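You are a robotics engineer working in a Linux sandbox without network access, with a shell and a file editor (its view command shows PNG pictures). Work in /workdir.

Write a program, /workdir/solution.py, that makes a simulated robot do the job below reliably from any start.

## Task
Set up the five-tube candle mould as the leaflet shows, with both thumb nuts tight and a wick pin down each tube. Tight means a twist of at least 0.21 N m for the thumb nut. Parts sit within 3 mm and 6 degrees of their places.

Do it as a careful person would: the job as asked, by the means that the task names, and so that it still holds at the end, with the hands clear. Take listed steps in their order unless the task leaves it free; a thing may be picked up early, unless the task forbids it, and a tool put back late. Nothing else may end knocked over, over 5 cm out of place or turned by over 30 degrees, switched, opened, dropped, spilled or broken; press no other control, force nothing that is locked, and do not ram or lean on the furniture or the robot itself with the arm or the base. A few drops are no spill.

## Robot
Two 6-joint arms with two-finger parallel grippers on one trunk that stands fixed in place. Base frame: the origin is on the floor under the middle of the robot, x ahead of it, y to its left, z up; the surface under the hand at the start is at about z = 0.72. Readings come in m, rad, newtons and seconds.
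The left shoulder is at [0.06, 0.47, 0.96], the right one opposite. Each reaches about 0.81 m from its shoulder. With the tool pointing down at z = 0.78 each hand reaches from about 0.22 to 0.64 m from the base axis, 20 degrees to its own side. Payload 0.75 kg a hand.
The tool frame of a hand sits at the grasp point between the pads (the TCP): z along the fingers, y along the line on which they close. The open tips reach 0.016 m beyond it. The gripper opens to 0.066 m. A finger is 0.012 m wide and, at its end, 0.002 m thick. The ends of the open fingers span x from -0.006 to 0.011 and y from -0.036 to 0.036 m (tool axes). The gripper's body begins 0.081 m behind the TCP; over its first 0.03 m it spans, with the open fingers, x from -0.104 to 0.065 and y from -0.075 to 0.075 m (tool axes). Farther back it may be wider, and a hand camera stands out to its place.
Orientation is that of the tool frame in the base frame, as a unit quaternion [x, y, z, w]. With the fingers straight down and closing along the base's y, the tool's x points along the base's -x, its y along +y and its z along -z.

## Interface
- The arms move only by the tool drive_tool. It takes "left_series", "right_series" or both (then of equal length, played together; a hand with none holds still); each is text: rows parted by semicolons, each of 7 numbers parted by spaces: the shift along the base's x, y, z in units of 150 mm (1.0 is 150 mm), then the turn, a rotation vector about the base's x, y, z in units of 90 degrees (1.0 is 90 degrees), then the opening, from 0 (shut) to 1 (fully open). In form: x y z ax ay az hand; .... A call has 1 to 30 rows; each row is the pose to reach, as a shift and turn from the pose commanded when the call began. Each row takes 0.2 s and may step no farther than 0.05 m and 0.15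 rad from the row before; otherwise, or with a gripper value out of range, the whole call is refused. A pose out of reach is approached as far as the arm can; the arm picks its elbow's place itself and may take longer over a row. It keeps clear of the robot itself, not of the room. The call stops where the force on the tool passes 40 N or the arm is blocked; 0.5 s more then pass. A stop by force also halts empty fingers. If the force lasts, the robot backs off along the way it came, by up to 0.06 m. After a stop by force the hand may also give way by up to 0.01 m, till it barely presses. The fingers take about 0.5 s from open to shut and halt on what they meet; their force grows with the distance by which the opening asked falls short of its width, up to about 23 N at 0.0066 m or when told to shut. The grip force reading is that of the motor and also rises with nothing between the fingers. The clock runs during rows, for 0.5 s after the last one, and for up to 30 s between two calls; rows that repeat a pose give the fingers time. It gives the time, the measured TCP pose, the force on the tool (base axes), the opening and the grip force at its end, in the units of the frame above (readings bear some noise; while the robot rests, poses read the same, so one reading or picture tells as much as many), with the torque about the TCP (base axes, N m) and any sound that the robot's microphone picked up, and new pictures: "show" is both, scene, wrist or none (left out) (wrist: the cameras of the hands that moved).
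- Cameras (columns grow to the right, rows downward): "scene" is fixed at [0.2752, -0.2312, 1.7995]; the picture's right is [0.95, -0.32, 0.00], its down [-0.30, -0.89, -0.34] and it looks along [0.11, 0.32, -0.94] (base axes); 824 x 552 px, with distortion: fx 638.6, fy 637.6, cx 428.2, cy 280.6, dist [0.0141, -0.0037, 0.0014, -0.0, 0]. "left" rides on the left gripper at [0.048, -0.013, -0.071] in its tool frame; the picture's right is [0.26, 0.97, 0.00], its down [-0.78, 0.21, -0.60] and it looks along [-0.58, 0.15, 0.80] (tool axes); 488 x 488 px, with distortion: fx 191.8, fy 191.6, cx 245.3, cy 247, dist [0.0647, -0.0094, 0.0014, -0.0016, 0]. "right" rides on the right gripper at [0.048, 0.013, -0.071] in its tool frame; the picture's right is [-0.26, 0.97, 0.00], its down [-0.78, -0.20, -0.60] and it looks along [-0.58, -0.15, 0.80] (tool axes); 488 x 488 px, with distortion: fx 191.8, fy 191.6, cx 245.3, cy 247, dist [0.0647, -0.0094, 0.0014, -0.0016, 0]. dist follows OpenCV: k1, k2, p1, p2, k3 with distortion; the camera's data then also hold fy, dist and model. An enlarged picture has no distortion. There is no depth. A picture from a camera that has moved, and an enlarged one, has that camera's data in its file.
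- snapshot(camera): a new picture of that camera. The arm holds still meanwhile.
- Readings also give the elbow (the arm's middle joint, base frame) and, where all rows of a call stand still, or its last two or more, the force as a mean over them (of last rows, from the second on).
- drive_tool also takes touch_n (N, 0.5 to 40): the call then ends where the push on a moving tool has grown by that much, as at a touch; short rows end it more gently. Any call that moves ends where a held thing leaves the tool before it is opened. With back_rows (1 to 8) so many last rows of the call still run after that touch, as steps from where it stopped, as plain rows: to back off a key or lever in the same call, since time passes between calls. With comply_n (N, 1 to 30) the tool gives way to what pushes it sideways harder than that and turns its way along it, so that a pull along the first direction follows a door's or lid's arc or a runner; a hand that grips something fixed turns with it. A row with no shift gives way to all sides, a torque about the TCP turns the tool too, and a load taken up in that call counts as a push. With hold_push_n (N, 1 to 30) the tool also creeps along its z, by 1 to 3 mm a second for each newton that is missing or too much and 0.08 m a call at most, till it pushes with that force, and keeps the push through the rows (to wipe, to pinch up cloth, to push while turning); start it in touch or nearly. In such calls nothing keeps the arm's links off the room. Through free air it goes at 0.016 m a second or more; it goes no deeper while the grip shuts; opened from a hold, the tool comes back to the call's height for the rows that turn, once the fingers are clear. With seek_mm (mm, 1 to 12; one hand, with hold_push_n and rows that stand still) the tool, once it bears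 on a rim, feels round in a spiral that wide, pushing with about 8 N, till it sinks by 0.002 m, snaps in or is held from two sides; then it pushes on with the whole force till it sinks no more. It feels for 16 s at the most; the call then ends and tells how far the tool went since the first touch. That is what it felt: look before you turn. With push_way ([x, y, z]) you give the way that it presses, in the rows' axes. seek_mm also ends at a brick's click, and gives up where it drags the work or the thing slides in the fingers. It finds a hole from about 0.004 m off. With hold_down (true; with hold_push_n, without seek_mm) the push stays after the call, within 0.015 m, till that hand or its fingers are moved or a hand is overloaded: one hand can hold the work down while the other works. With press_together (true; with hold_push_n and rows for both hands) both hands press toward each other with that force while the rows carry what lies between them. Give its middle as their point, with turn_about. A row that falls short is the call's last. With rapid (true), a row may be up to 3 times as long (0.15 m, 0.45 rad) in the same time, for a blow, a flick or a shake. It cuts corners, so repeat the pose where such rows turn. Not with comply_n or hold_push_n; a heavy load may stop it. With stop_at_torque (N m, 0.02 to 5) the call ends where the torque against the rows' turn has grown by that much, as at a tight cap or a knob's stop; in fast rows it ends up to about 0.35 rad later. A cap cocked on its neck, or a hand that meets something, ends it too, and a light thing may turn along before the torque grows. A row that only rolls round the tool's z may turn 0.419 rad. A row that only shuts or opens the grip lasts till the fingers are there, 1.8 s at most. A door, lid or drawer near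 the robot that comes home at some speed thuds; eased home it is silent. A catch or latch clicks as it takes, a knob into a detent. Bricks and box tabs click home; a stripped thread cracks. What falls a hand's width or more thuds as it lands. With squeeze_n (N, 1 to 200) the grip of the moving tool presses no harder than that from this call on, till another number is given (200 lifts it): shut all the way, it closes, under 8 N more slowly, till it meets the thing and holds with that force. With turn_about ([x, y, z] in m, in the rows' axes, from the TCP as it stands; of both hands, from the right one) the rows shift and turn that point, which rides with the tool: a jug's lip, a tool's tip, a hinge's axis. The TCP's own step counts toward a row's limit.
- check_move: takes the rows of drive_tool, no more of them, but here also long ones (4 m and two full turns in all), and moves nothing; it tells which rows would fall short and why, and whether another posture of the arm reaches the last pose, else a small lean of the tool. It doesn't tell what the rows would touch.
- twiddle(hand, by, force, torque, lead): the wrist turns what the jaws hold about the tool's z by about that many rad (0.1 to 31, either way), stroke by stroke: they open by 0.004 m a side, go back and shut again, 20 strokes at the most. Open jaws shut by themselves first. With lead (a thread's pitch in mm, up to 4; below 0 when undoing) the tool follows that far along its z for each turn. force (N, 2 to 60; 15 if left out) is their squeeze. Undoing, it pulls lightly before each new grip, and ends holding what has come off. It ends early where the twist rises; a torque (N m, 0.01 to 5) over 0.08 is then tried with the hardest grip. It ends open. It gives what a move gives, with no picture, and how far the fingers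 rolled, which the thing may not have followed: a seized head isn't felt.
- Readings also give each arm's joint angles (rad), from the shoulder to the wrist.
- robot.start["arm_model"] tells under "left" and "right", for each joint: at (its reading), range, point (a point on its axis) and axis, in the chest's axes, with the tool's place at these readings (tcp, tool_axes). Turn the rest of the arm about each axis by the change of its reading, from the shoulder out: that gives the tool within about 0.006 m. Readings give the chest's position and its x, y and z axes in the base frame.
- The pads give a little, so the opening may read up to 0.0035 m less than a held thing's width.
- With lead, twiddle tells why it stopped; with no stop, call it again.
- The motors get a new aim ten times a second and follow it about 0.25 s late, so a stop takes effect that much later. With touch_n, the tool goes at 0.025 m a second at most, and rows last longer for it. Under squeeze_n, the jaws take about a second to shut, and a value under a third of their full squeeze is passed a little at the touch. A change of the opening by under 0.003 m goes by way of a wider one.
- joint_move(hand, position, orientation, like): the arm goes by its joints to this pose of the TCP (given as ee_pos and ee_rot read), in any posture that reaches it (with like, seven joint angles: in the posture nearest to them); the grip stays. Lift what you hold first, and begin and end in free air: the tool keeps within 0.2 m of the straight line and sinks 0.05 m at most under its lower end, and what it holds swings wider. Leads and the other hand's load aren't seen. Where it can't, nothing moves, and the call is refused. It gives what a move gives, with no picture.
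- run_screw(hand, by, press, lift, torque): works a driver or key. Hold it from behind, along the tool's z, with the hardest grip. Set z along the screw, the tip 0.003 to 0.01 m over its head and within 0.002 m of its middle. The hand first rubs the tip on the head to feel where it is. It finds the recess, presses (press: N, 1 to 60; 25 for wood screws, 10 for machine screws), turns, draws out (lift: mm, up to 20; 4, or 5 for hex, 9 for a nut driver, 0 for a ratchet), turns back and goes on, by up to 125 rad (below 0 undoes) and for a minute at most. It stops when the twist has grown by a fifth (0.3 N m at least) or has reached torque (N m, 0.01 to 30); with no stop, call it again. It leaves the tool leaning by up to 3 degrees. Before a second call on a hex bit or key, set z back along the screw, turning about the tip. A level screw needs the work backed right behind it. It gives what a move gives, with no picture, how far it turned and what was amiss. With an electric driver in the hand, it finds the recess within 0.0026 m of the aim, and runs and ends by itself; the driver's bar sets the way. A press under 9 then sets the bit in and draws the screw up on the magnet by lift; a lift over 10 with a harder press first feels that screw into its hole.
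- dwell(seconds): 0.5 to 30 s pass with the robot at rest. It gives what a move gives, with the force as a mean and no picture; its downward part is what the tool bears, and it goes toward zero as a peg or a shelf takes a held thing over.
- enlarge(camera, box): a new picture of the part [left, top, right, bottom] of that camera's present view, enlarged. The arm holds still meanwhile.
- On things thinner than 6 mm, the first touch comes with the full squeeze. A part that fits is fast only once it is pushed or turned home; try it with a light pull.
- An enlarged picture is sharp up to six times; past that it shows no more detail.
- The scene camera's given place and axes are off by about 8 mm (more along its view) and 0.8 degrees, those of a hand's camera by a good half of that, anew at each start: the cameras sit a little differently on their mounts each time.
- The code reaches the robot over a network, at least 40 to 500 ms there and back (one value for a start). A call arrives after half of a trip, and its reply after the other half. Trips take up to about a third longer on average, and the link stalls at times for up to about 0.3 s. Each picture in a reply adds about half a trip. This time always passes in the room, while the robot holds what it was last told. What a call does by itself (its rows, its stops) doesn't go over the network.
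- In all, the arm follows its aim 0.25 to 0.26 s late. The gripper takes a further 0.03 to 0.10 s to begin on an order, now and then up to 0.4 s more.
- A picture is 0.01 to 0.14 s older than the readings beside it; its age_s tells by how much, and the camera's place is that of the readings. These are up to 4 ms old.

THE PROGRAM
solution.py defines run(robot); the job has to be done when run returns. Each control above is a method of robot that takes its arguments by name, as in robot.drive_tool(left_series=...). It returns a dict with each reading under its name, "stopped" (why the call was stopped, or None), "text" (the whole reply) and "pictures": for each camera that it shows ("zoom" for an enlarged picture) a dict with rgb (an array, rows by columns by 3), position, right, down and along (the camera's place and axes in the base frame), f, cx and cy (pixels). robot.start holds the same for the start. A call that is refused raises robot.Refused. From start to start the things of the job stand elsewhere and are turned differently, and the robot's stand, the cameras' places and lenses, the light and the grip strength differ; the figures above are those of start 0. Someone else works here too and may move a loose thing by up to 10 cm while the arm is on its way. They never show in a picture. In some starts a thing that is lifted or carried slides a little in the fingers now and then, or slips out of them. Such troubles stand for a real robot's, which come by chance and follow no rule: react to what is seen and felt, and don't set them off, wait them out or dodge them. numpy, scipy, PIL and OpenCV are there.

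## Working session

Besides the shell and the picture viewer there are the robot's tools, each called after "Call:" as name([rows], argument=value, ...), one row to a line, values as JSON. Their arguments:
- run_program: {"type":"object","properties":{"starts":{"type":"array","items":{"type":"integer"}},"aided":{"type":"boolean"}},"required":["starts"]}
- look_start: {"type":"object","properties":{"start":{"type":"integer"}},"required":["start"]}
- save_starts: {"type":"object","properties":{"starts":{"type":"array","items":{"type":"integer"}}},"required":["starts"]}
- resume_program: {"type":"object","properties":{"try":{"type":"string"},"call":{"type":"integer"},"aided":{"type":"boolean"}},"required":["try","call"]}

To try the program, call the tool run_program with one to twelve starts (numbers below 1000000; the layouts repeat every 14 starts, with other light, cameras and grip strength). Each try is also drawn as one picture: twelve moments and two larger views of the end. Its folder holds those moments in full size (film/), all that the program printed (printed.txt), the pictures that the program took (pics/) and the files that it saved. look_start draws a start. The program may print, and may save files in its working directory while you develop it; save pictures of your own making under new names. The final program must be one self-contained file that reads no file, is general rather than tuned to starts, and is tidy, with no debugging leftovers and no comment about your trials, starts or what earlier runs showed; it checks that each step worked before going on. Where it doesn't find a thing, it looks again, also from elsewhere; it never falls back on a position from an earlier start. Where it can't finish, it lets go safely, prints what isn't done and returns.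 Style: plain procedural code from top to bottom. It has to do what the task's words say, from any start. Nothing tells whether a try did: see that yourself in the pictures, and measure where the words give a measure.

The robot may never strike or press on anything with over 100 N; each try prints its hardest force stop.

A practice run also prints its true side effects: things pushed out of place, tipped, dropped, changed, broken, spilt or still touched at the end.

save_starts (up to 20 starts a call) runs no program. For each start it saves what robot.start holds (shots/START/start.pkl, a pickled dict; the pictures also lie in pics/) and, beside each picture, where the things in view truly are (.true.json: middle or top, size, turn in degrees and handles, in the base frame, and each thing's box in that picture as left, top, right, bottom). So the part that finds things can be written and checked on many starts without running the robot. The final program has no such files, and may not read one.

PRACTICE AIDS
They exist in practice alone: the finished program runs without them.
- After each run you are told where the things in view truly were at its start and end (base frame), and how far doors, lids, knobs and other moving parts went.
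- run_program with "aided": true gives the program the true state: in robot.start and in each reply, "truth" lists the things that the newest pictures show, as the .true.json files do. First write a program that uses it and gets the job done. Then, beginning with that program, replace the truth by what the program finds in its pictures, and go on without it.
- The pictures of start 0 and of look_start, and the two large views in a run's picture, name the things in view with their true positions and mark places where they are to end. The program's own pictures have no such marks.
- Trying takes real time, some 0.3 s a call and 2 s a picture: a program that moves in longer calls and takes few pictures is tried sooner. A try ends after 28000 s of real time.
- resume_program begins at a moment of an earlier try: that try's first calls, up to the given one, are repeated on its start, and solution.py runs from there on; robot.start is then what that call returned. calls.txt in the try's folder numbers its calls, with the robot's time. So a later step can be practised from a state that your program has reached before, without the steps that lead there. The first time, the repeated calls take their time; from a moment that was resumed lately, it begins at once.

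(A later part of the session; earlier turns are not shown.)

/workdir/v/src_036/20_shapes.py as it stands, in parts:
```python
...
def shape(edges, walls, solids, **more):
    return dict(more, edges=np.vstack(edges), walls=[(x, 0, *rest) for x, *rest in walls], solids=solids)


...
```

Call:
run_program(starts=[124,125,126,127,128,129,130,131,132,133,134,135], aided=false)

```text
start 124: the program ran to its end; ended at 2575 s after 1274 calls; force stops 0; side effects: none; picture: runs/036_start124/film.png
truly, at the start (base frame, m): mould base middle [0.46, 0.059, 0.794], turned -91.0 degrees; tip seal middle [0.439, 0.496, 0.735], turned 3.0 degrees; mould tube middle [0.27, 0.109, 0.76], turned -166.0 degrees; wick pin middle [0.517, -0.19, 0.785], turned -66.0 degrees; tip seal middle [0.338, 0.138, 0.735], turned -5.0 degrees; mould tube middle [0.441, 0.344, 0.76], turned -107.0 degrees; wick pin middle [0.538, -0.235, 0.785], turned -66.0 degrees; tip seal middle [0.345, 0.213, 0.735], turned -52.0 degrees; mould tube middle [0.296, -0.011, 0.76], turned -3.0 degrees; wick pin middle [0.558, -0.281, 0.785], turned -66.0 degrees; tip seal middle [0.544, 0.5, 0.735], turned 165.0 degrees; mould tube middle [0.357, 0.374, 0.76], turned 97.0 degrees; wick pin middle [0.573, -0.192, 0.785], turned -66.0 degrees; tip seal middle [0.439, 0.416, 0.735], turned -99.0 degrees; mould tube middle [0.289, 0.057, 0.76], turned -62.0 degrees; wick pin middle [0.593, -0.238, 0.785], turned -66.0 degrees
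truly, at the end (base frame, m): mould base middle [0.461, 0.058, 0.794], turned -92.0 degrees; tip seal middle [0.462, 0.098, 0.745], turned -44.0 degrees; mould tube middle [0.461, 0.058, 0.788], turned -176.0 degrees; wick pin middle [0.464, 0.138, 0.81], turned -44.0 degrees; tip seal middle [0.458, -0.022, 0.745], turned 142.0 degrees; mould tube middle [0.462, 0.098, 0.788], turned -150.0 degrees; wick pin middle [0.459, -0.022, 0.81], turned -39.0 degrees; tip seal middle [0.46, 0.018, 0.745], turned -92.0 degrees; mould tube middle [0.459, -0.022, 0.788], turned 14.0 degrees; wick pin middle [0.46, 0.018, 0.81], turned -33.0 degrees; tip seal middle [0.463, 0.138, 0.745], turned 53.0 degrees; mould tube middle [0.463, 0.138, 0.788], turned 45.0 degrees; wick pin middle [0.462, 0.098, 0.81], turned -64.0 degrees; tip seal middle [0.461, 0.058, 0.745], turned -138.0 degrees; mould tube middle [0.46, 0.018, 0.788], turned -85.0 degrees; wick pin middle [0.461, 0.058, 0.81], turned -50.0 degrees
Setback: the bar can't be made out in the fingers
Setback: the bar has left the fingers
The mould is set up.

start 125: the program ran to its end; ended at 1931 s after 1271 calls; force stops 0; side effects: none; picture: runs/036_start125/film.png
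truly, at the start (base frame, m): mould base middle [0.44, 0.106, 0.794], turned -97.0 degrees; tip seal middle [0.661, 0.43, 0.735], turned -25.0 degrees; mould tube middle [0.268, 0.359, 0.76], turned -126.0 degrees; wick pin middle [0.531, -0.133, 0.785], turned -72.0 degrees; tip seal middle [0.352, 0.26, 0.735], turned 103.0 degrees; mould tube middle [0.297, 0.265, 0.76], turned 147.0 degrees; wick pin middle [0.547, -0.181, 0.785], turned -72.0 degrees; tip seal middle [0.291, 0.072, 0.735], turned 123.0 degrees; mould tube middle [0.482, 0.413, 0.76], turned 100.0 degrees; wick pin middle [0.562, -0.229, 0.785], turned -72.0 degrees; tip seal middle [0.239, 0.31, 0.735], turned 78.0 degrees; mould tube middle [0.434, 0.353, 0.76], turned 175.0 degrees; wick pin middle [0.587, -0.142, 0.785], turned -72.0 degrees; tip seal middle [0.455, 0.523, 0.735], turned 161.0 degrees; mould tube middle [0.74, 0.46, 0.76], turned -75.0 degrees; wick pin middle [0.602, -0.19, 0.785], turned -72.0 degrees
truly, at the end (base frame, m): mould base middle [0.441, 0.106, 0.794], turned -97.0 degrees; tip seal middle [0.446, 0.145, 0.745], turned -151.0 degrees; mould tube middle [0.441, 0.106, 0.788], turned -12.0 degrees; wick pin middle [0.45, 0.184, 0.81], turned -47.0 degrees; tip seal middle [0.436, 0.066, 0.745], turned 47.0 degrees; mould tube middle [0.432, 0.025, 0.788], turned 92.0 degrees; wick pin middle [0.437, 0.066, 0.81], turned -49.0 degrees; tip seal middle [0.432, 0.026, 0.745], turned -84.0 degrees; mould tube middle [0.446, 0.145, 0.788], turned 72.0 degrees; wick pin middle [0.432, 0.026, 0.81], turned -38.0 degrees; tip seal middle [0.441, 0.106, 0.745], turned -67.0 degrees; mould tube middle [0.436, 0.066, 0.788], turned 149.0 degrees; wick pin middle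 [0.446, 0.145, 0.81], turned -61.0 degrees; tip seal middle [0.451, 0.185, 0.745], turned 44.0 degrees; mould tube middle [0.45, 0.184, 0.788], turned -172.0 degrees; wick pin middle [0.441, 0.105, 0.81], turned -69.0 degrees
The mould is set up.

start 126: the program ran to its end; ended at 2646 s after 1597 calls; force stops 0; side effects: none; picture: runs/036_start126/film.png
truly, at the start (base frame, m): mould base middle [0.51, 0.097, 0.794], turned -89.0 degrees; tip seal middle [0.51, 0.387, 0.735], turned 94.0 degrees; mould tube middle [0.714, 0.343, 0.76], turned -38.0 degrees; wick pin middle [0.524, -0.13, 0.785], turned -73.0 degrees; tip seal middle [0.25, 0.338, 0.735], turned 48.0 degrees; mould tube middle [0.699, 0.148, 0.76], turned 11.0 degrees; wick pin middle [0.539, -0.178, 0.785], turned -73.0 degrees; tip seal middle [0.521, 0.505, 0.735], turned -43.0 degrees; mould tube middle [0.383, 0.104, 0.76], turned 86.0 degrees; wick pin middle [0.554, -0.226, 0.785], turned -73.0 degrees; tip seal middle [0.696, 0.512, 0.735], turned 121.0 degrees; mould tube middle [0.421, 0.162, 0.76], turned -114.0 degrees; wick pin middle [0.579, -0.139, 0.785], turned -73.0 degrees; tip seal middle [0.315, 0.288, 0.735], turned -57.0 degrees; mould tube middle [0.392, 0.255, 0.76], turned 150.0 degrees; wick pin middle [0.594, -0.187, 0.785], turned -73.0 degrees
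truly, at the end (base frame, m): mould base middle [0.508, 0.096, 0.794], turned -88.0 degrees; tip seal middle [0.508, 0.095, 0.745], turned 60.0 degrees; mould tube middle [0.506, 0.176, 0.788], turned -115.0 degrees; wick pin middle [0.505, 0.175, 0.81], turned 1.0 degrees; tip seal middle [0.509, 0.056, 0.745], turned -177.0 degrees; mould tube middle [0.509, 0.056, 0.788], turned 41.0 degrees; wick pin middle [0.508, 0.095, 0.81], turned -35.0 degrees; tip seal middle [0.507, 0.135, 0.745], turned -92.0 degrees; mould tube middle [0.51, 0.016, 0.788], turned 76.0 degrees; wick pin middle [0.509, 0.016, 0.81], turned -52.0 degrees; tip seal middle [0.506, 0.175, 0.745], turned -167.0 degrees; mould tube middle [0.508, 0.095, 0.788], turned -144.0 degrees; wick pin middle [0.506, 0.135, 0.81], turned -18.0 degrees; tip seal middle [0.51, 0.016, 0.745], turned 154.0 degrees; mould tube middle [0.507, 0.135, 0.788], turned 140.0 degrees; wick pin middle [0.509, 0.056, 0.81], turned -62.0 degrees
Setback: the left arm is held back
The mould is set up.

start 127: the program ran to its end; ended at 1747 s after 1176 calls; force stops 0; side effects: none; picture: runs/036_start127/film.png
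truly, at the start (base frame, m): mould base middle [0.341, 0.014, 0.794], turned -98.0 degrees; tip seal middle [0.43, 0.258, 0.735], turned -178.0 degrees; mould tube middle [0.392, 0.485, 0.76], turned -25.0 degrees; wick pin middle [0.442, -0.114, 0.785], turned -79.0 degrees; tip seal middle [0.464, 0.339, 0.735], turned 92.0 degrees; mould tube middle [0.467, 0.075, 0.76], turned -100.0 degrees; wick pin middle [0.452, -0.164, 0.785], turned -79.0 degrees; tip seal middle [0.666, 0.382, 0.735], turned -15.0 degrees; mould tube middle [0.285, 0.288, 0.76], turned 0.0 degrees; wick pin middle [0.461, -0.213, 0.785], turned -79.0 degrees; tip seal middle [0.246, 0.15, 0.735], turned 163.0 degrees; mould tube middle [0.498, 0.475, 0.76], turned 56.0 degrees; wick pin middle [0.496, -0.13, 0.785], turned -79.0 degrees; tip seal middle [0.459, 0.198, 0.735], turned -1.0 degrees; mould tube middle [0.366, 0.374, 0.76], turned 149.0 degrees; wick pin middle [0.505, -0.179, 0.785], turned -79.0 degrees
truly, at the end (base frame, m): mould base middle [0.341, 0.014, 0.794], turned -98.0 degrees; tip seal middle [0.342, 0.014, 0.745], turned 152.0 degrees; mould tube middle [0.353, 0.093, 0.788], turned -103.0 degrees; wick pin middle [0.342, 0.013, 0.81], turned -81.0 degrees; tip seal middle [0.347, 0.053, 0.745], turned 56.0 degrees; mould tube middle [0.33, -0.065, 0.788], turned -10.0 degrees; wick pin middle [0.336, -0.026, 0.81], turned -39.0 degrees; tip seal middle [0.353, 0.093, 0.745], turned 17.0 degrees; mould tube middle [0.336, -0.026, 0.788], turned -110.0 degrees; wick pin middle [0.348, 0.053, 0.81], turned -67.0 degrees; tip seal middle [0.33, -0.065, 0.745], turned -132.0 degrees; mould tube middle [0.347, 0.053, 0.788], turned -20.0 degrees; wick pin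 middle [0.33, -0.065, 0.81], turned -80.0 degrees; tip seal middle [0.336, -0.026, 0.745], turned -31.0 degrees; mould tube middle [0.342, 0.014, 0.788], turned 108.0 degrees; wick pin middle [0.354, 0.093, 0.81], turned -55.0 degrees
Setback: the tube does not go in
The mould is set up.

start 128: the program ran to its end; ended at 2189 s after 1261 calls; force stops 0; side effects: none; picture: runs/036_start128/film.png
truly, at the start (base frame, m): mould base middle [0.278, 0.247, 0.794], turned -65.0 degrees; tip seal middle [0.295, 0.446, 0.735], turned 103.0 degrees; mould tube middle [0.239, 0.44, 0.76], turned 149.0 degrees; wick pin middle [0.548, -0.108, 0.785], turned -103.0 degrees; tip seal middle [0.457, 0.431, 0.735], turned -123.0 degrees; mould tube middle [0.421, 0.177, 0.76], turned 15.0 degrees; wick pin middle [0.537, -0.157, 0.785], turned -103.0 degrees; tip seal middle [0.367, 0.006, 0.735], turned -11.0 degrees; mould tube middle [0.721, 0.376, 0.76], turned 177.0 degrees; wick pin middle [0.526, -0.206, 0.785], turned -103.0 degrees; tip seal middle [0.626, 0.15, 0.735], turned -8.0 degrees; mould tube middle [0.425, 0.367, 0.76], turned 27.0 degrees; wick pin middle [0.591, -0.144, 0.785], turned -103.0 degrees; tip seal middle [0.488, 0.525, 0.735], turned -126.0 degrees; mould tube middle [0.41, 0.307, 0.76], turned 13.0 degrees; wick pin middle [0.58, -0.193, 0.785], turned -103.0 degrees
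truly, at the end (base frame, m): mould base middle [0.279, 0.247, 0.794], turned -65.0 degrees; tip seal middle [0.262, 0.282, 0.745], turned 67.0 degrees; mould tube middle [0.245, 0.319, 0.788], turned 111.0 degrees; wick pin middle [0.246, 0.319, 0.81], turned 147.0 degrees; tip seal middle [0.279, 0.246, 0.745], turned -159.0 degrees; mould tube middle [0.313, 0.173, 0.788], turned -9.0 degrees; wick pin middle [0.279, 0.246, 0.81], turned 43.0 degrees; tip seal middle [0.313, 0.174, 0.745], turned -155.0 degrees; mould tube middle [0.262, 0.283, 0.788], turned -70.0 degrees; wick pin middle [0.313, 0.174, 0.81], turned 42.0 degrees; tip seal middle [0.296, 0.21, 0.745], turned -133.0 degrees; mould tube middle [0.279, 0.246, 0.788], turned -1.0 degrees; wick pin middle [0.263, 0.282, 0.81], turned -55.0 degrees; tip seal middle [0.245, 0.319, 0.745], turned 170.0 degrees; mould tube middle [0.296, 0.21, 0.788], turned -2.0 degrees; wick pin middle [0.296, 0.21, 0.81], turned -88.0 degrees
Setback: the right hand can't set the pin down there
The mould is set up.

start 129: the program ran to its end; ended at 2194 s after 1126 calls; force stops 0; side effects: none; picture: runs/036_start129/film.png
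truly, at the start (base frame, m): mould base middle [0.438, -0.042, 0.794], turned -92.0 degrees; tip seal middle [0.472, 0.287, 0.735], turned -177.0 degrees; mould tube middle [0.297, 0.032, 0.76], turned -34.0 degrees; wick pin middle [0.496, -0.253, 0.785], turned -59.0 degrees; tip seal middle [0.24, 0.032, 0.735], turned -28.0 degrees; mould tube middle [0.449, 0.211, 0.76], turned 138.0 degrees; wick pin middle [0.522, -0.296, 0.785], turned -59.0 degrees; tip seal middle [0.259, 0.117, 0.735], turned 75.0 degrees; mould tube middle [0.685, 0.277, 0.76], turned -177.0 degrees; wick pin middle [0.547, -0.339, 0.785], turned -59.0 degrees; tip seal middle [0.653, 0.36, 0.735], turned 20.0 degrees; mould tube middle [0.538, 0.216, 0.764], turned -37.0 degrees; wick pin middle [0.552, -0.249, 0.785], turned -59.0 degrees; tip seal middle [0.395, 0.331, 0.735], turned 113.0 degrees; mould tube middle [0.465, 0.358, 0.76], turned 135.0 degrees; wick pin middle [0.578, -0.292, 0.785], turned -59.0 degrees
truly, at the end (base frame, m): mould base middle [0.438, -0.046, 0.794], turned -94.0 degrees; tip seal middle [0.439, -0.046, 0.745], turned 125.0 degrees; mould tube middle [0.433, -0.126, 0.788], turned -19.0 degrees; wick pin middle [0.433, -0.126, 0.81], turned -13.0 degrees; tip seal middle [0.433, -0.126, 0.745], turned 109.0 degrees; mould tube middle [0.436, -0.087, 0.788], turned -175.0 degrees; wick pin middle [0.441, -0.006, 0.81], turned -43.0 degrees; tip seal middle [0.436, -0.086, 0.745], turned 179.0 degrees; mould tube middle [0.442, -0.007, 0.788], turned 131.0 degrees; wick pin middle [0.438, -0.046, 0.81], turned -53.0 degrees; tip seal middle [0.444, 0.033, 0.745], turned 25.0 degrees; mould tube middle [0.439, -0.046, 0.788], turned -64.0 degrees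; wick pin middle [0.435, -0.086, 0.81], turned -45.0 degrees; tip seal middle [0.441, -0.007, 0.745], turned 38.0 degrees; mould tube middle [0.444, 0.033, 0.788], turned 71.0 degrees; wick pin middle [0.444, 0.034, 0.81], turned -31.0 degrees
The mould is set up.

start 130: the program ran to its end; ended at 2201 s after 1226 calls; force stops 0; side effects: none; picture: runs/036_start130/film.png
truly, at the start (base frame, m): mould base middle [0.343, 0.101, 0.794], turned 120.0 degrees; tip seal middle [0.679, 0.368, 0.735], turned 83.0 degrees; mould tube middle [0.375, 0.284, 0.76], turned -39.0 degrees; wick pin middle [0.468, -0.195, 0.785], turned -75.0 degrees; tip seal middle [0.43, 0.451, 0.735], turned 73.0 degrees; mould tube middle [0.482, 0.241, 0.76], turned -53.0 degrees; wick pin middle [0.481, -0.243, 0.785], turned -75.0 degrees; tip seal middle [0.362, 0.356, 0.735], turned -170.0 degrees; mould tube middle [0.534, 0.426, 0.76], turned -101.0 degrees; wick pin middle [0.495, -0.291, 0.785], turned -75.0 degrees; tip seal middle [0.285, 0.384, 0.735], turned 118.0 degrees; mould tube middle [0.447, 0.321, 0.76], turned 92.0 degrees; wick pin middle [0.523, -0.206, 0.785], turned -75.0 degrees; tip seal middle [0.415, 0.392, 0.735], turned 56.0 degrees; mould tube middle [0.473, 0.389, 0.76], turned -159.0 degrees; wick pin middle [0.536, -0.254, 0.785], turned -75.0 degrees
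truly, at the end (base frame, m): mould base middle [0.352, 0.108, 0.794], turned 124.0 degrees; tip seal middle [0.375, 0.074, 0.745], turned 26.0 degrees; mould tube middle [0.375, 0.074, 0.788], turned -57.0 degrees; wick pin middle [0.352, 0.108, 0.81], turned -38.0 degrees; tip seal middle [0.308, 0.174, 0.745], turned -43.0 degrees; mould tube middle [0.397, 0.041, 0.788], turned -67.0 degrees; wick pin middle [0.375, 0.075, 0.81], turned -28.0 degrees; tip seal middle [0.397, 0.041, 0.745], turned -46.0 degrees; mould tube middle [0.308, 0.174, 0.788], turned -140.0 degrees; wick pin middle [0.397, 0.041, 0.81], turned -52.0 degrees; tip seal middle [0.353, 0.107, 0.745], turned 93.0 degrees; mould tube middle [0.353, 0.107, 0.788], turned 58.0 degrees; wick pin middle [0.308, 0.174, 0.81], turned -123.0 degrees; tip seal middle [0.33, 0.141, 0.745], turned 32.0 degrees; mould tube middle [0.33, 0.141, 0.788], turned 165.0 degrees; wick pin middle [0.33, 0.141, 0.81], turned -30.0 degrees
The mould is set up.

start 131: the program ran to its end; ended at 2129 s after 1235 calls; force stops 0; side effects: none; picture: runs/036_start131/film.png
truly, at the start (base frame, m): mould base middle [0.335, -0.095, 0.794], turned -69.0 degrees; tip seal middle [0.43, 0.35, 0.735], turned -95.0 degrees; mould tube middle [0.494, 0.143, 0.76], turned 75.0 degrees; wick pin middle [0.512, -0.127, 0.785], turned -90.0 degrees; tip seal middle [0.409, 0.114, 0.735], turned -33.0 degrees; mould tube middle [0.453, 0.207, 0.76], turned 156.0 degrees; wick pin middle [0.512, -0.177, 0.785], turned -90.0 degrees; tip seal middle [0.614, 0.48, 0.735], turned 118.0 degrees; mould tube middle [0.474, 0.027, 0.76], turned -13.0 degrees; wick pin middle [0.512, -0.227, 0.785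], turned -90.0 degrees; tip seal middle [0.477, 0.082, 0.735], turned 144.0 degrees; mould tube middle [0.398, 0.521, 0.76], turned 117.0 degrees; wick pin middle [0.562, -0.152, 0.785], turned -90.0 degrees; tip seal middle [0.461, 0.468, 0.735], turned -132.0 degrees; mould tube middle [0.523, 0.293, 0.76], turned 158.0 degrees; wick pin middle [0.562, -0.202, 0.785], turned -90.0 degrees
truly, at the end (base frame, m): mould base middle [0.336, -0.096, 0.794], turned -69.0 degrees; tip seal middle [0.336, -0.096, 0.745], turned -107.0 degrees; mould tube middle [0.35, -0.133, 0.788], turned 67.0 degrees; wick pin middle [0.35, -0.133, 0.81], turned -148.0 degrees; tip seal middle [0.35, -0.133, 0.745], turned -132.0 degrees; mould tube middle [0.336, -0.096, 0.788], turned 136.0 degrees; wick pin middle [0.321, -0.059, 0.81], turned -51.0 degrees; tip seal middle [0.308, -0.021, 0.745], turned 20.0 degrees; mould tube middle [0.365, -0.171, 0.788], turned 38.0 degrees; wick pin middle [0.308, -0.021, 0.81], turned -41.0 degrees; tip seal middle [0.364, -0.17, 0.745], turned 14.0 degrees; mould tube middle [0.308, -0.021, 0.788], turned 47.0 degrees; wick pin middle [0.364, -0.171, 0.81], turned -100.0 degrees; tip seal middle [0.322, -0.058, 0.745], turned -51.0 degrees; mould tube middle [0.322, -0.058, 0.788], turned 110.0 degrees; wick pin middle [0.336, -0.095, 0.81], turned -100.0 degrees
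Setback: the seal is not where it was
The mould is set up.

start 132: the program ran to its end; ended at 2050 s after 1285 calls; force stops 0; side effects: none; picture: runs/036_start132/film.png
truly, at the start (base frame, m): mould base middle [0.454, 0.072, 0.794], turned -93.0 degrees; tip seal middle [0.328, 0.092, 0.735], turned -3.0 degrees; mould tube middle [0.432, 0.475, 0.76], turned 9.0 degrees; wick pin middle [0.577, -0.145, 0.785], turned -110.0 degrees; tip seal middle [0.462, 0.322, 0.735], turned 121.0 degrees; mould tube middle [0.46, 0.387, 0.76], turned -73.0 degrees; wick pin middle [0.56, -0.192, 0.785], turned -110.0 degrees; tip seal middle [0.297, 0.186, 0.735], turned 107.0 degrees; mould tube middle [0.369, -0.029, 0.76], turned -162.0 degrees; wick pin middle [0.543, -0.239, 0.785], turned -110.0 degrees; tip seal middle [0.343, 0.34, 0.735], turned 21.0 degrees; mould tube middle [0.655, 0.282, 0.76], turned 90.0 degrees; wick pin middle [0.616, -0.186, 0.785], turned -110.0 degrees; tip seal middle [0.396, 0.268, 0.735], turned 55.0 degrees; mould tube middle [0.322, 0.237, 0.76], turned -127.0 degrees; wick pin middle [0.599, -0.233, 0.785], turned -110.0 degrees
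truly, at the end (base frame, m): mould base middle [0.455, 0.067, 0.794], turned -94.0 degrees; tip seal middle [0.449, -0.013, 0.745], turned 107.0 degrees; mould tube middle [0.46, 0.147, 0.788], turned -61.0 degrees; wick pin middle [0.461, 0.147, 0.81], turned -89.0 degrees; tip seal middle [0.458, 0.107, 0.745], turned 127.0 degrees; mould tube middle [0.458, 0.106, 0.788], turned -106.0 degrees; wick pin middle [0.455, 0.067, 0.81], turned -114.0 degrees; tip seal middle [0.452, 0.027, 0.745], turned 26.0 degrees; mould tube middle [0.45, -0.012, 0.788], turned -46.0 degrees; wick pin middle [0.452, 0.027, 0.81], turned -83.0 degrees; tip seal middle [0.46, 0.147, 0.745], turned -47.0 degrees; mould tube middle [0.455, 0.067, 0.788], turned 35.0 degrees; wick pin middle [0.457, 0.107, 0.81], turned -100.0 degrees; tip seal middle [0.455, 0.067, 0.745], turned 150.0 degrees; mould tube middle [0.452, 0.027, 0.788], turned -141.0 degrees; wick pin middle [0.449, -0.013, 0.81], turned -90.0 degrees
Setback: the seal is not where it was
The mould is set up.

start 133: the program ran to its end; ended at 2105 s after 1188 calls; force stops 0; side effects: none; picture: runs/036_start133/film.png
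truly, at the start (base frame, m): mould base middle [0.333, -0.079, 0.794], turned -60.0 degrees; tip seal middle [0.307, 0.254, 0.735], turned 48.0 degrees; mould tube middle [0.606, 0.334, 0.76], turned -163.0 degrees; wick pin middle [0.499, -0.219, 0.785], turned -97.0 degrees; tip seal middle [0.265, 0.336, 0.735], turned -6.0 degrees; mould tube middle [0.423, 0.113, 0.76], turned -15.0 degrees; wick pin middle [0.493, -0.268, 0.785], turned -97.0 degrees; tip seal middle [0.341, 0.109, 0.735], turned 95.0 degrees; mould tube middle [0.554, 0.386, 0.76], turned 88.0 degrees; wick pin middle [0.486, -0.318, 0.785], turned -97.0 degrees; tip seal middle [0.467, 0.294, 0.735], turned -28.0 degrees; mould tube middle [0.455, 0.188, 0.76], turned -174.0 degrees; wick pin middle [0.545, -0.25, 0.785], turned -97.0 degrees; tip seal middle [0.238, 0.142, 0.735], turned 179.0 degrees; mould tube middle [0.391, 0.23, 0.76], turned -125.0 degrees; wick pin middle [0.539, -0.299, 0.785], turned -97.0 degrees
truly, at the end (base frame, m): mould base middle [0.332, -0.077, 0.794], turned -59.0 degrees; tip seal middle [0.332, -0.078, 0.745], turned -14.0 degrees; mould tube middle [0.311, -0.043, 0.788], turned 146.0 degrees; wick pin middle [0.292, -0.008, 0.81], turned -76.0 degrees; tip seal middle [0.292, -0.009, 0.745], turned -135.0 degrees; mould tube middle [0.372, -0.146, 0.788], turned 45.0 degrees; wick pin middle [0.353, -0.112, 0.81], turned -60.0 degrees; tip seal middle [0.373, -0.146, 0.745], turned 14.0 degrees; wick pin middle [0.312, -0.043, 0.81], turned -59.0 degrees; tip seal middle [0.312, -0.043, 0.745], turned -38.0 degrees; mould tube middle [0.352, -0.112, 0.788], turned -172.0 degrees; wick pin middle [0.373, -0.146, 0.81], turned 126.0 degrees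; tip seal middle [0.352, -0.112, 0.745], turned -61.0 degrees; mould tube middle [0.332, -0.078, 0.788], turned -145.0 degrees; wick pin middle [0.332, -0.077, 0.81], turned -59.0 degrees; pouring trough middle [0.332, -0.078, 0.834], turned -59.0 degrees
The mould is set up.

start 134: the program ran to its end; ended at 2058 s after 1189 calls; force stops 0; side effects: none; picture: runs/036_start134/film.png
truly, at the start (base frame, m): mould base middle [0.451, 0.001, 0.794], turned -87.0 degrees; tip seal middle [0.584, 0.373, 0.735], turned -39.0 degrees; mould tube middle [0.282, 0.3, 0.76], turned -22.0 degrees; wick pin middle [0.586, -0.22, 0.785], turned -99.0 degrees; tip seal middle [0.406, 0.3, 0.735], turned 180.0 degrees; mould tube middle [0.737, 0.284, 0.76], turned 24.0 degrees; wick pin middle [0.578, -0.27, 0.785], turned -99.0 degrees; tip seal middle [0.32, 0.238, 0.735], turned 17.0 degrees; mould tube middle [0.364, -0.039, 0.76], turned 37.0 degrees; wick pin middle [0.571, -0.319, 0.785], turned -99.0 degrees; tip seal middle [0.254, 0.042, 0.735], turned -154.0 degrees; mould tube middle [0.45, 0.205, 0.76], turned 146.0 degrees; wick pin middle [0.632, -0.253, 0.785], turned -99.0 degrees; tip seal middle [0.442, 0.401, 0.735], turned -91.0 degrees; mould tube middle [0.505, 0.196, 0.76], turned 168.0 degrees; wick pin middle [0.624, -0.302, 0.785], turned -99.0 degrees
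truly, at the end (base frame, m): mould base middle [0.455, 0.002, 0.794], turned -86.0 degrees; tip seal middle [0.452, 0.042, 0.745], turned -75.0 degrees; mould tube middle [0.45, 0.082, 0.788], turned 112.0 degrees; wick pin middle [0.458, -0.037, 0.81], turned -60.0 degrees; tip seal middle [0.455, 0.002, 0.745], turned 165.0 degrees; mould tube middle [0.452, 0.042, 0.788], turned 80.0 degrees; wick pin middle [0.453, 0.042, 0.81], turned -61.0 degrees; tip seal middle [0.458, -0.038, 0.745], turned 102.0 degrees; mould tube middle [0.461, -0.077, 0.788], turned 71.0 degrees; wick pin middle [0.461, -0.077, 0.81], turned -116.0 degrees; tip seal middle [0.46, -0.077, 0.745], turned 0.0 degrees; mould tube middle [0.455, 0.003, 0.788], turned 130.0 degrees; wick pin middle [0.45, 0.083, 0.81], turned -53.0 degrees; tip seal middle [0.45, 0.082, 0.745], turned 117.0 degrees; mould tube middle [0.458, -0.037, 0.788], turned 144.0 degrees; wick pin middle [0.455, 0.003, 0.81], turned -76.0 degrees
The mould is set up.

start 135: the program ran to its end; ended at 1671 s after 1107 calls; force stops 0; side effects: none; picture: runs/036_start135/film.png
truly, at the start (base frame, m): mould base middle [0.356, -0.069, 0.794], turned -89.0 degrees; tip seal middle [0.665, 0.209, 0.735], turned 40.0 degrees; mould tube middle [0.407, 0.305, 0.76], turned -23.0 degrees; wick pin middle [0.415, -0.309, 0.785], turned -96.0 degrees; tip seal middle [0.466, 0.282, 0.735], turned 176.0 degrees; mould tube middle [0.464, 0.079, 0.76], turned 88.0 degrees; wick pin middle [0.409, -0.359, 0.785], turned -96.0 degrees; tip seal middle [0.338, 0.143, 0.735], turned 177.0 degrees; mould tube middle [0.455, -0.038, 0.76], turned 133.0 degrees; wick pin middle [0.404, -0.409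, 0.785], turned -96.0 degrees; tip seal middle [0.399, 0.163, 0.735], turned 95.0 degrees; mould tube middle [0.566, 0.302, 0.76], turned -135.0 degrees; wick pin middle [0.462, -0.34, 0.785], turned -96.0 degrees; tip seal middle [0.47, 0.164, 0.735], turned -133.0 degrees; mould tube middle [0.529, 0.251, 0.76], turned 62.0 degrees; wick pin middle [0.456, -0.389, 0.785], turned -96.0 degrees
truly, at the end (base frame, m): mould base middle [0.357, -0.072, 0.794], turned -90.0 degrees; tip seal middle [0.358, -0.032, 0.745], turned 50.0 degrees; mould tube middle [0.358, 0.007, 0.788], turned -71.0 degrees; wick pin middle [0.358, -0.072, 0.81], turned -70.0 degrees; tip seal middle [0.357, 0.008, 0.745], turned -1.0 degrees; mould tube middle [0.358, -0.112, 0.788], turned 57.0 degrees; wick pin middle [0.358, -0.152, 0.81], turned -71.0 degrees; tip seal middle [0.357, -0.152, 0.745], turned -99.0 degrees; mould tube middle [0.357, -0.152, 0.788], turned 162.0 degrees; wick pin middle [0.357, -0.032, 0.81], turned -71.0 degrees; tip seal middle [0.358, -0.112, 0.745], turned 12.0 degrees; mould tube middle [0.358, -0.032, 0.788], turned 176.0 degrees; wick pin middle [0.358, -0.112, 0.81], turned -70.0 degrees; tip seal middle [0.358, -0.073, 0.745], turned -158.0 degrees; mould tube middle [0.358, -0.072, 0.788], turned 12.0 degrees; wick pin middle [0.358, 0.008, 0.81], turned -54.0 degrees
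The mould is set up.
```

```bash
cd /workdir; cp solution.py v/solution_036.py; ls runs/036_start133 runs/036_start133/film; ls runs/036_start133/pics | tail -8; head -c 1500 runs/036_start133/calls.txt; echo; grep -c . runs/036_start133/calls.txt; grep -n "torque" runs/036_start130/calls.txt | cut -c1-260 | tail -12
```

```text
runs/036_start133:
calls.txt
film
film.png
pics
printed.txt
solution.py

runs/036_start133/film:
00_0s.png
01_60s.png
02_116s.png
03_227s.png
04_352s.png
05_538s.png
06_779s.png
07_936s.png
08_1123s.png
09_1460s.png
10_1799s.png
11_2105s.png
982_zoom.json
982_zoom.png
983_zoom.json
983_zoom.png
996_zoom.json
996_zoom.png
997_zoom.json
997_zoom.png
1 4.3 s drive_tool
2 8.6 s drive_tool
3 8.9 s snapshot
4 9.3 s enlarge
5 9.6 s enlarge
6 10.0 s enlarge
7 10.4 s enlarge
8 10.8 s enlarge
9 11.2 s enlarge
10 11.7 s enlarge
11 12.1 s enlarge
12 20.6 s drive_tool
13 20.8 s enlarge
14 22.4 s enlarge
15 28.0 s drive_tool
16 28.3 s enlarge
17 29.7 s enlarge
18 35.1 s drive_tool
19 35.4 s enlarge
20 36.5 s enlarge
21 40.5 s drive_tool
22 40.8 s enlarge
23 45.1 s drive_tool
24 45.4 s enlarge
25 53.0 s drive_tool
26 54.6 s drive_tool
27 54.9 s enlarge
28 59.8 s drive_tool
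29 60.0 s enlarge
30 67.9 s drive_tool
31 69.4 s drive_tool
32 74.9 s drive_tool
33 75.1 s enlarge
34 76.2 s enlarge
35 80.9 s drive_tool
36 81.2 s enlarge
37 82.1 s enlarge
38 89.1 s drive_tool
39 89.4 s enlarge
40 90.3 s enlarge
41 94.5 s drive_tool
42 94.7 s enlarge
43 100.5 s drive_tool
44 100.7 s enlarge
45 108.6 s drive_tool
46 111.4 s drive_tool
47 111.6 s enlarge
48 115.6 s drive_tool
49 115.9 s enlarge
50 124.0 s drive_tool
51 125.7 s drive_tool
52 126.0 s enlarge
53 127.2 s snapshot
54 127.6 s enlarge
55 128.0 s enlarge
56 128.4 s enlarge
57 128.8 s enlarge
58 129.2 s enlarge
59 129.6 s enlarge
60 130.0 s enlarge
61 130.3 s enlarge
62 152.6 s drive_tool
63 154.7 s drive_tool
64 155.0 s enlarge
65 157.0 s drive_tool
66 157.2 s enlarge
67 159.0 s drive_tool
68 160.8 s drive_tool
69 162.1 s drive_tool
70 164.1 s drive_tool
71 164.3 s enlarge
72 167.4 s drive_tool
73 171.3 s drive_tool
74 171.6 s enlarge
75 174.7 s drive_tool
76 174.9 s enlarge
77 175.4 s enl
1188
```

View /workdir/runs/036_start133/film.png

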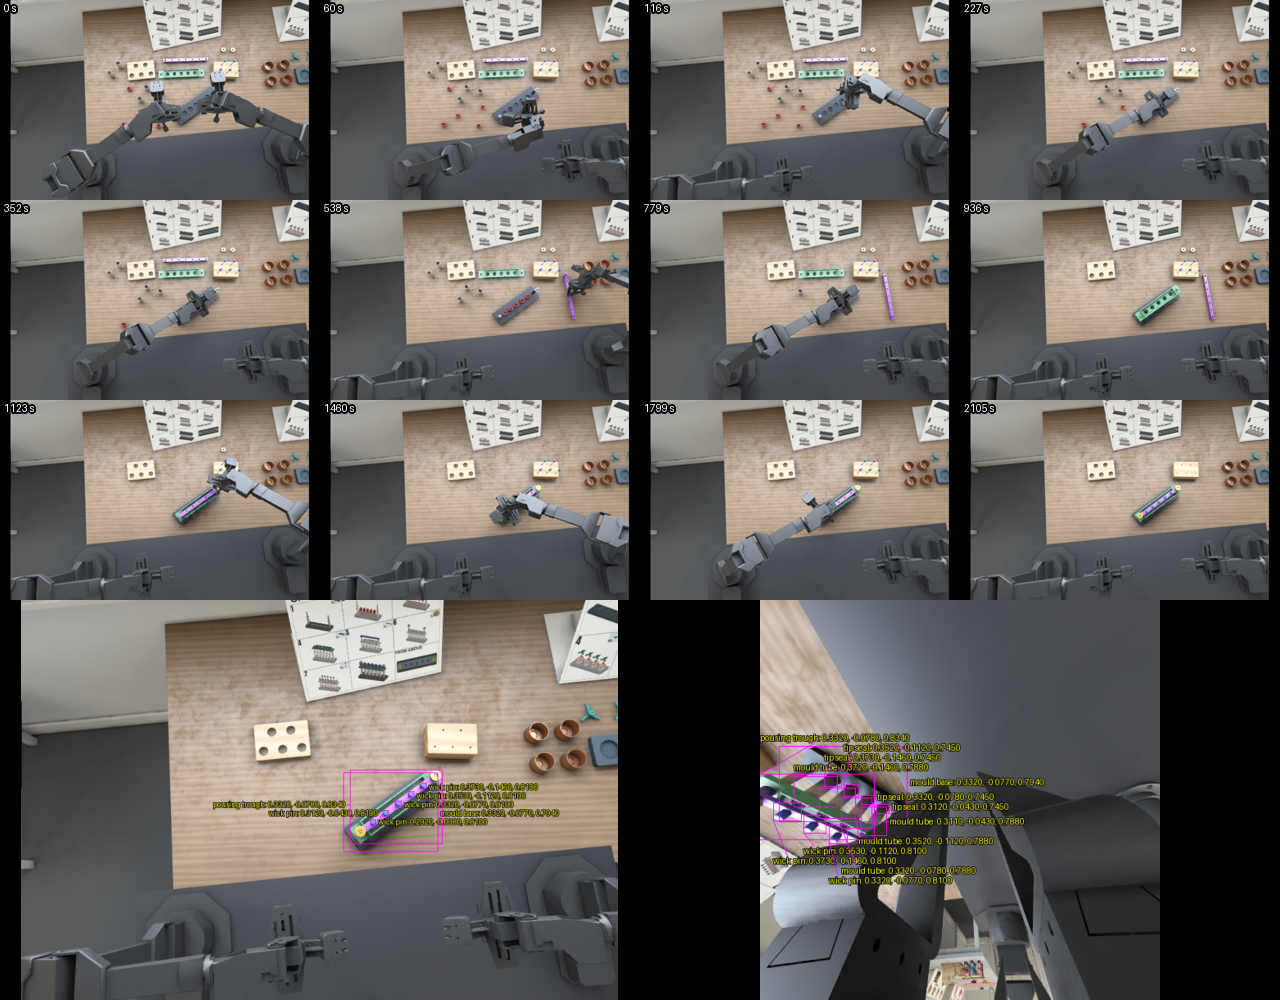

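```bash
cd /workdir; cat runs/036_start133/pics/997_zoom.json; echo; cat > /tmp/t2.py <<'E'
import cv2,glob,json,numpy as np,os
def pics(d): return sorted(glob.glob(d+'/pics/*_zoom.png'),key=lambda f:int(os.path.basename(f).split('_')[0]))
def lab(f,s=400,t=''):
    im=cv2.imread(f); im=cv2.resize(im,(s,s)) if im.shape[0]==im.shape[1] else cv2.resize(im,(s,s)); cv2.putText(im,t+' '+os.path.basename(f)[:-9],(4,24),0,.8,(0,255,255),2); return im
def tile(ims,c): ims+= [ims[0]*0]*(-len(ims)%c); return np.vstack([np.hstack(ims[i:i+c]) for i in range(0,len(ims),c)])
A=[];B=[]
for d in sorted(glob.glob('runs/036_start*')):
    P=pics(d); A.append(lab(P[-1],440,d[-3:]))
    im=cv2.imread(sorted(glob.glob(d+'/film/*.png'))[-1]); im=cv2.resize(im,(600,402)); cv2.putText(im,d[-3:],(4,24),0,.8,(0,255,255),2); B.append(im)
cv2.imwrite('/tmp/a.png',tile(A,4)); cv2.imwrite('/tmp/b.png',tile(B,3))
E
python3 /tmp/t2.py; awk '$2>800 && $2<935 && $4=="enlarge" {printf "%s:%s ",$1,$2}' runs/036_start133/calls.txt
```

```text
{"position": [0.2545, -0.0169, 0.9603], "right": [-0.9012, 0.433, 0.0174], "down": [0.3443, 0.6911, 0.6355], "along": [0.2632, 0.5787, -0.7719], "f": 692.7, "cx": 233.9, "cy": 397.6, "age_s": 0.05}
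445:805.3 447:807.4 456:818.4 459:825.0 461:828.0 462:828.6 474:845.6 478:851.9 479:852.3 480:852.7 481:853.1 482:853.5 483:853.9 484:854.3 485:854.7 489:869.0 491:871.3 498:880.6 502:894.0 504:897.3 506:900.5 518:913.6 529:929.9 
```

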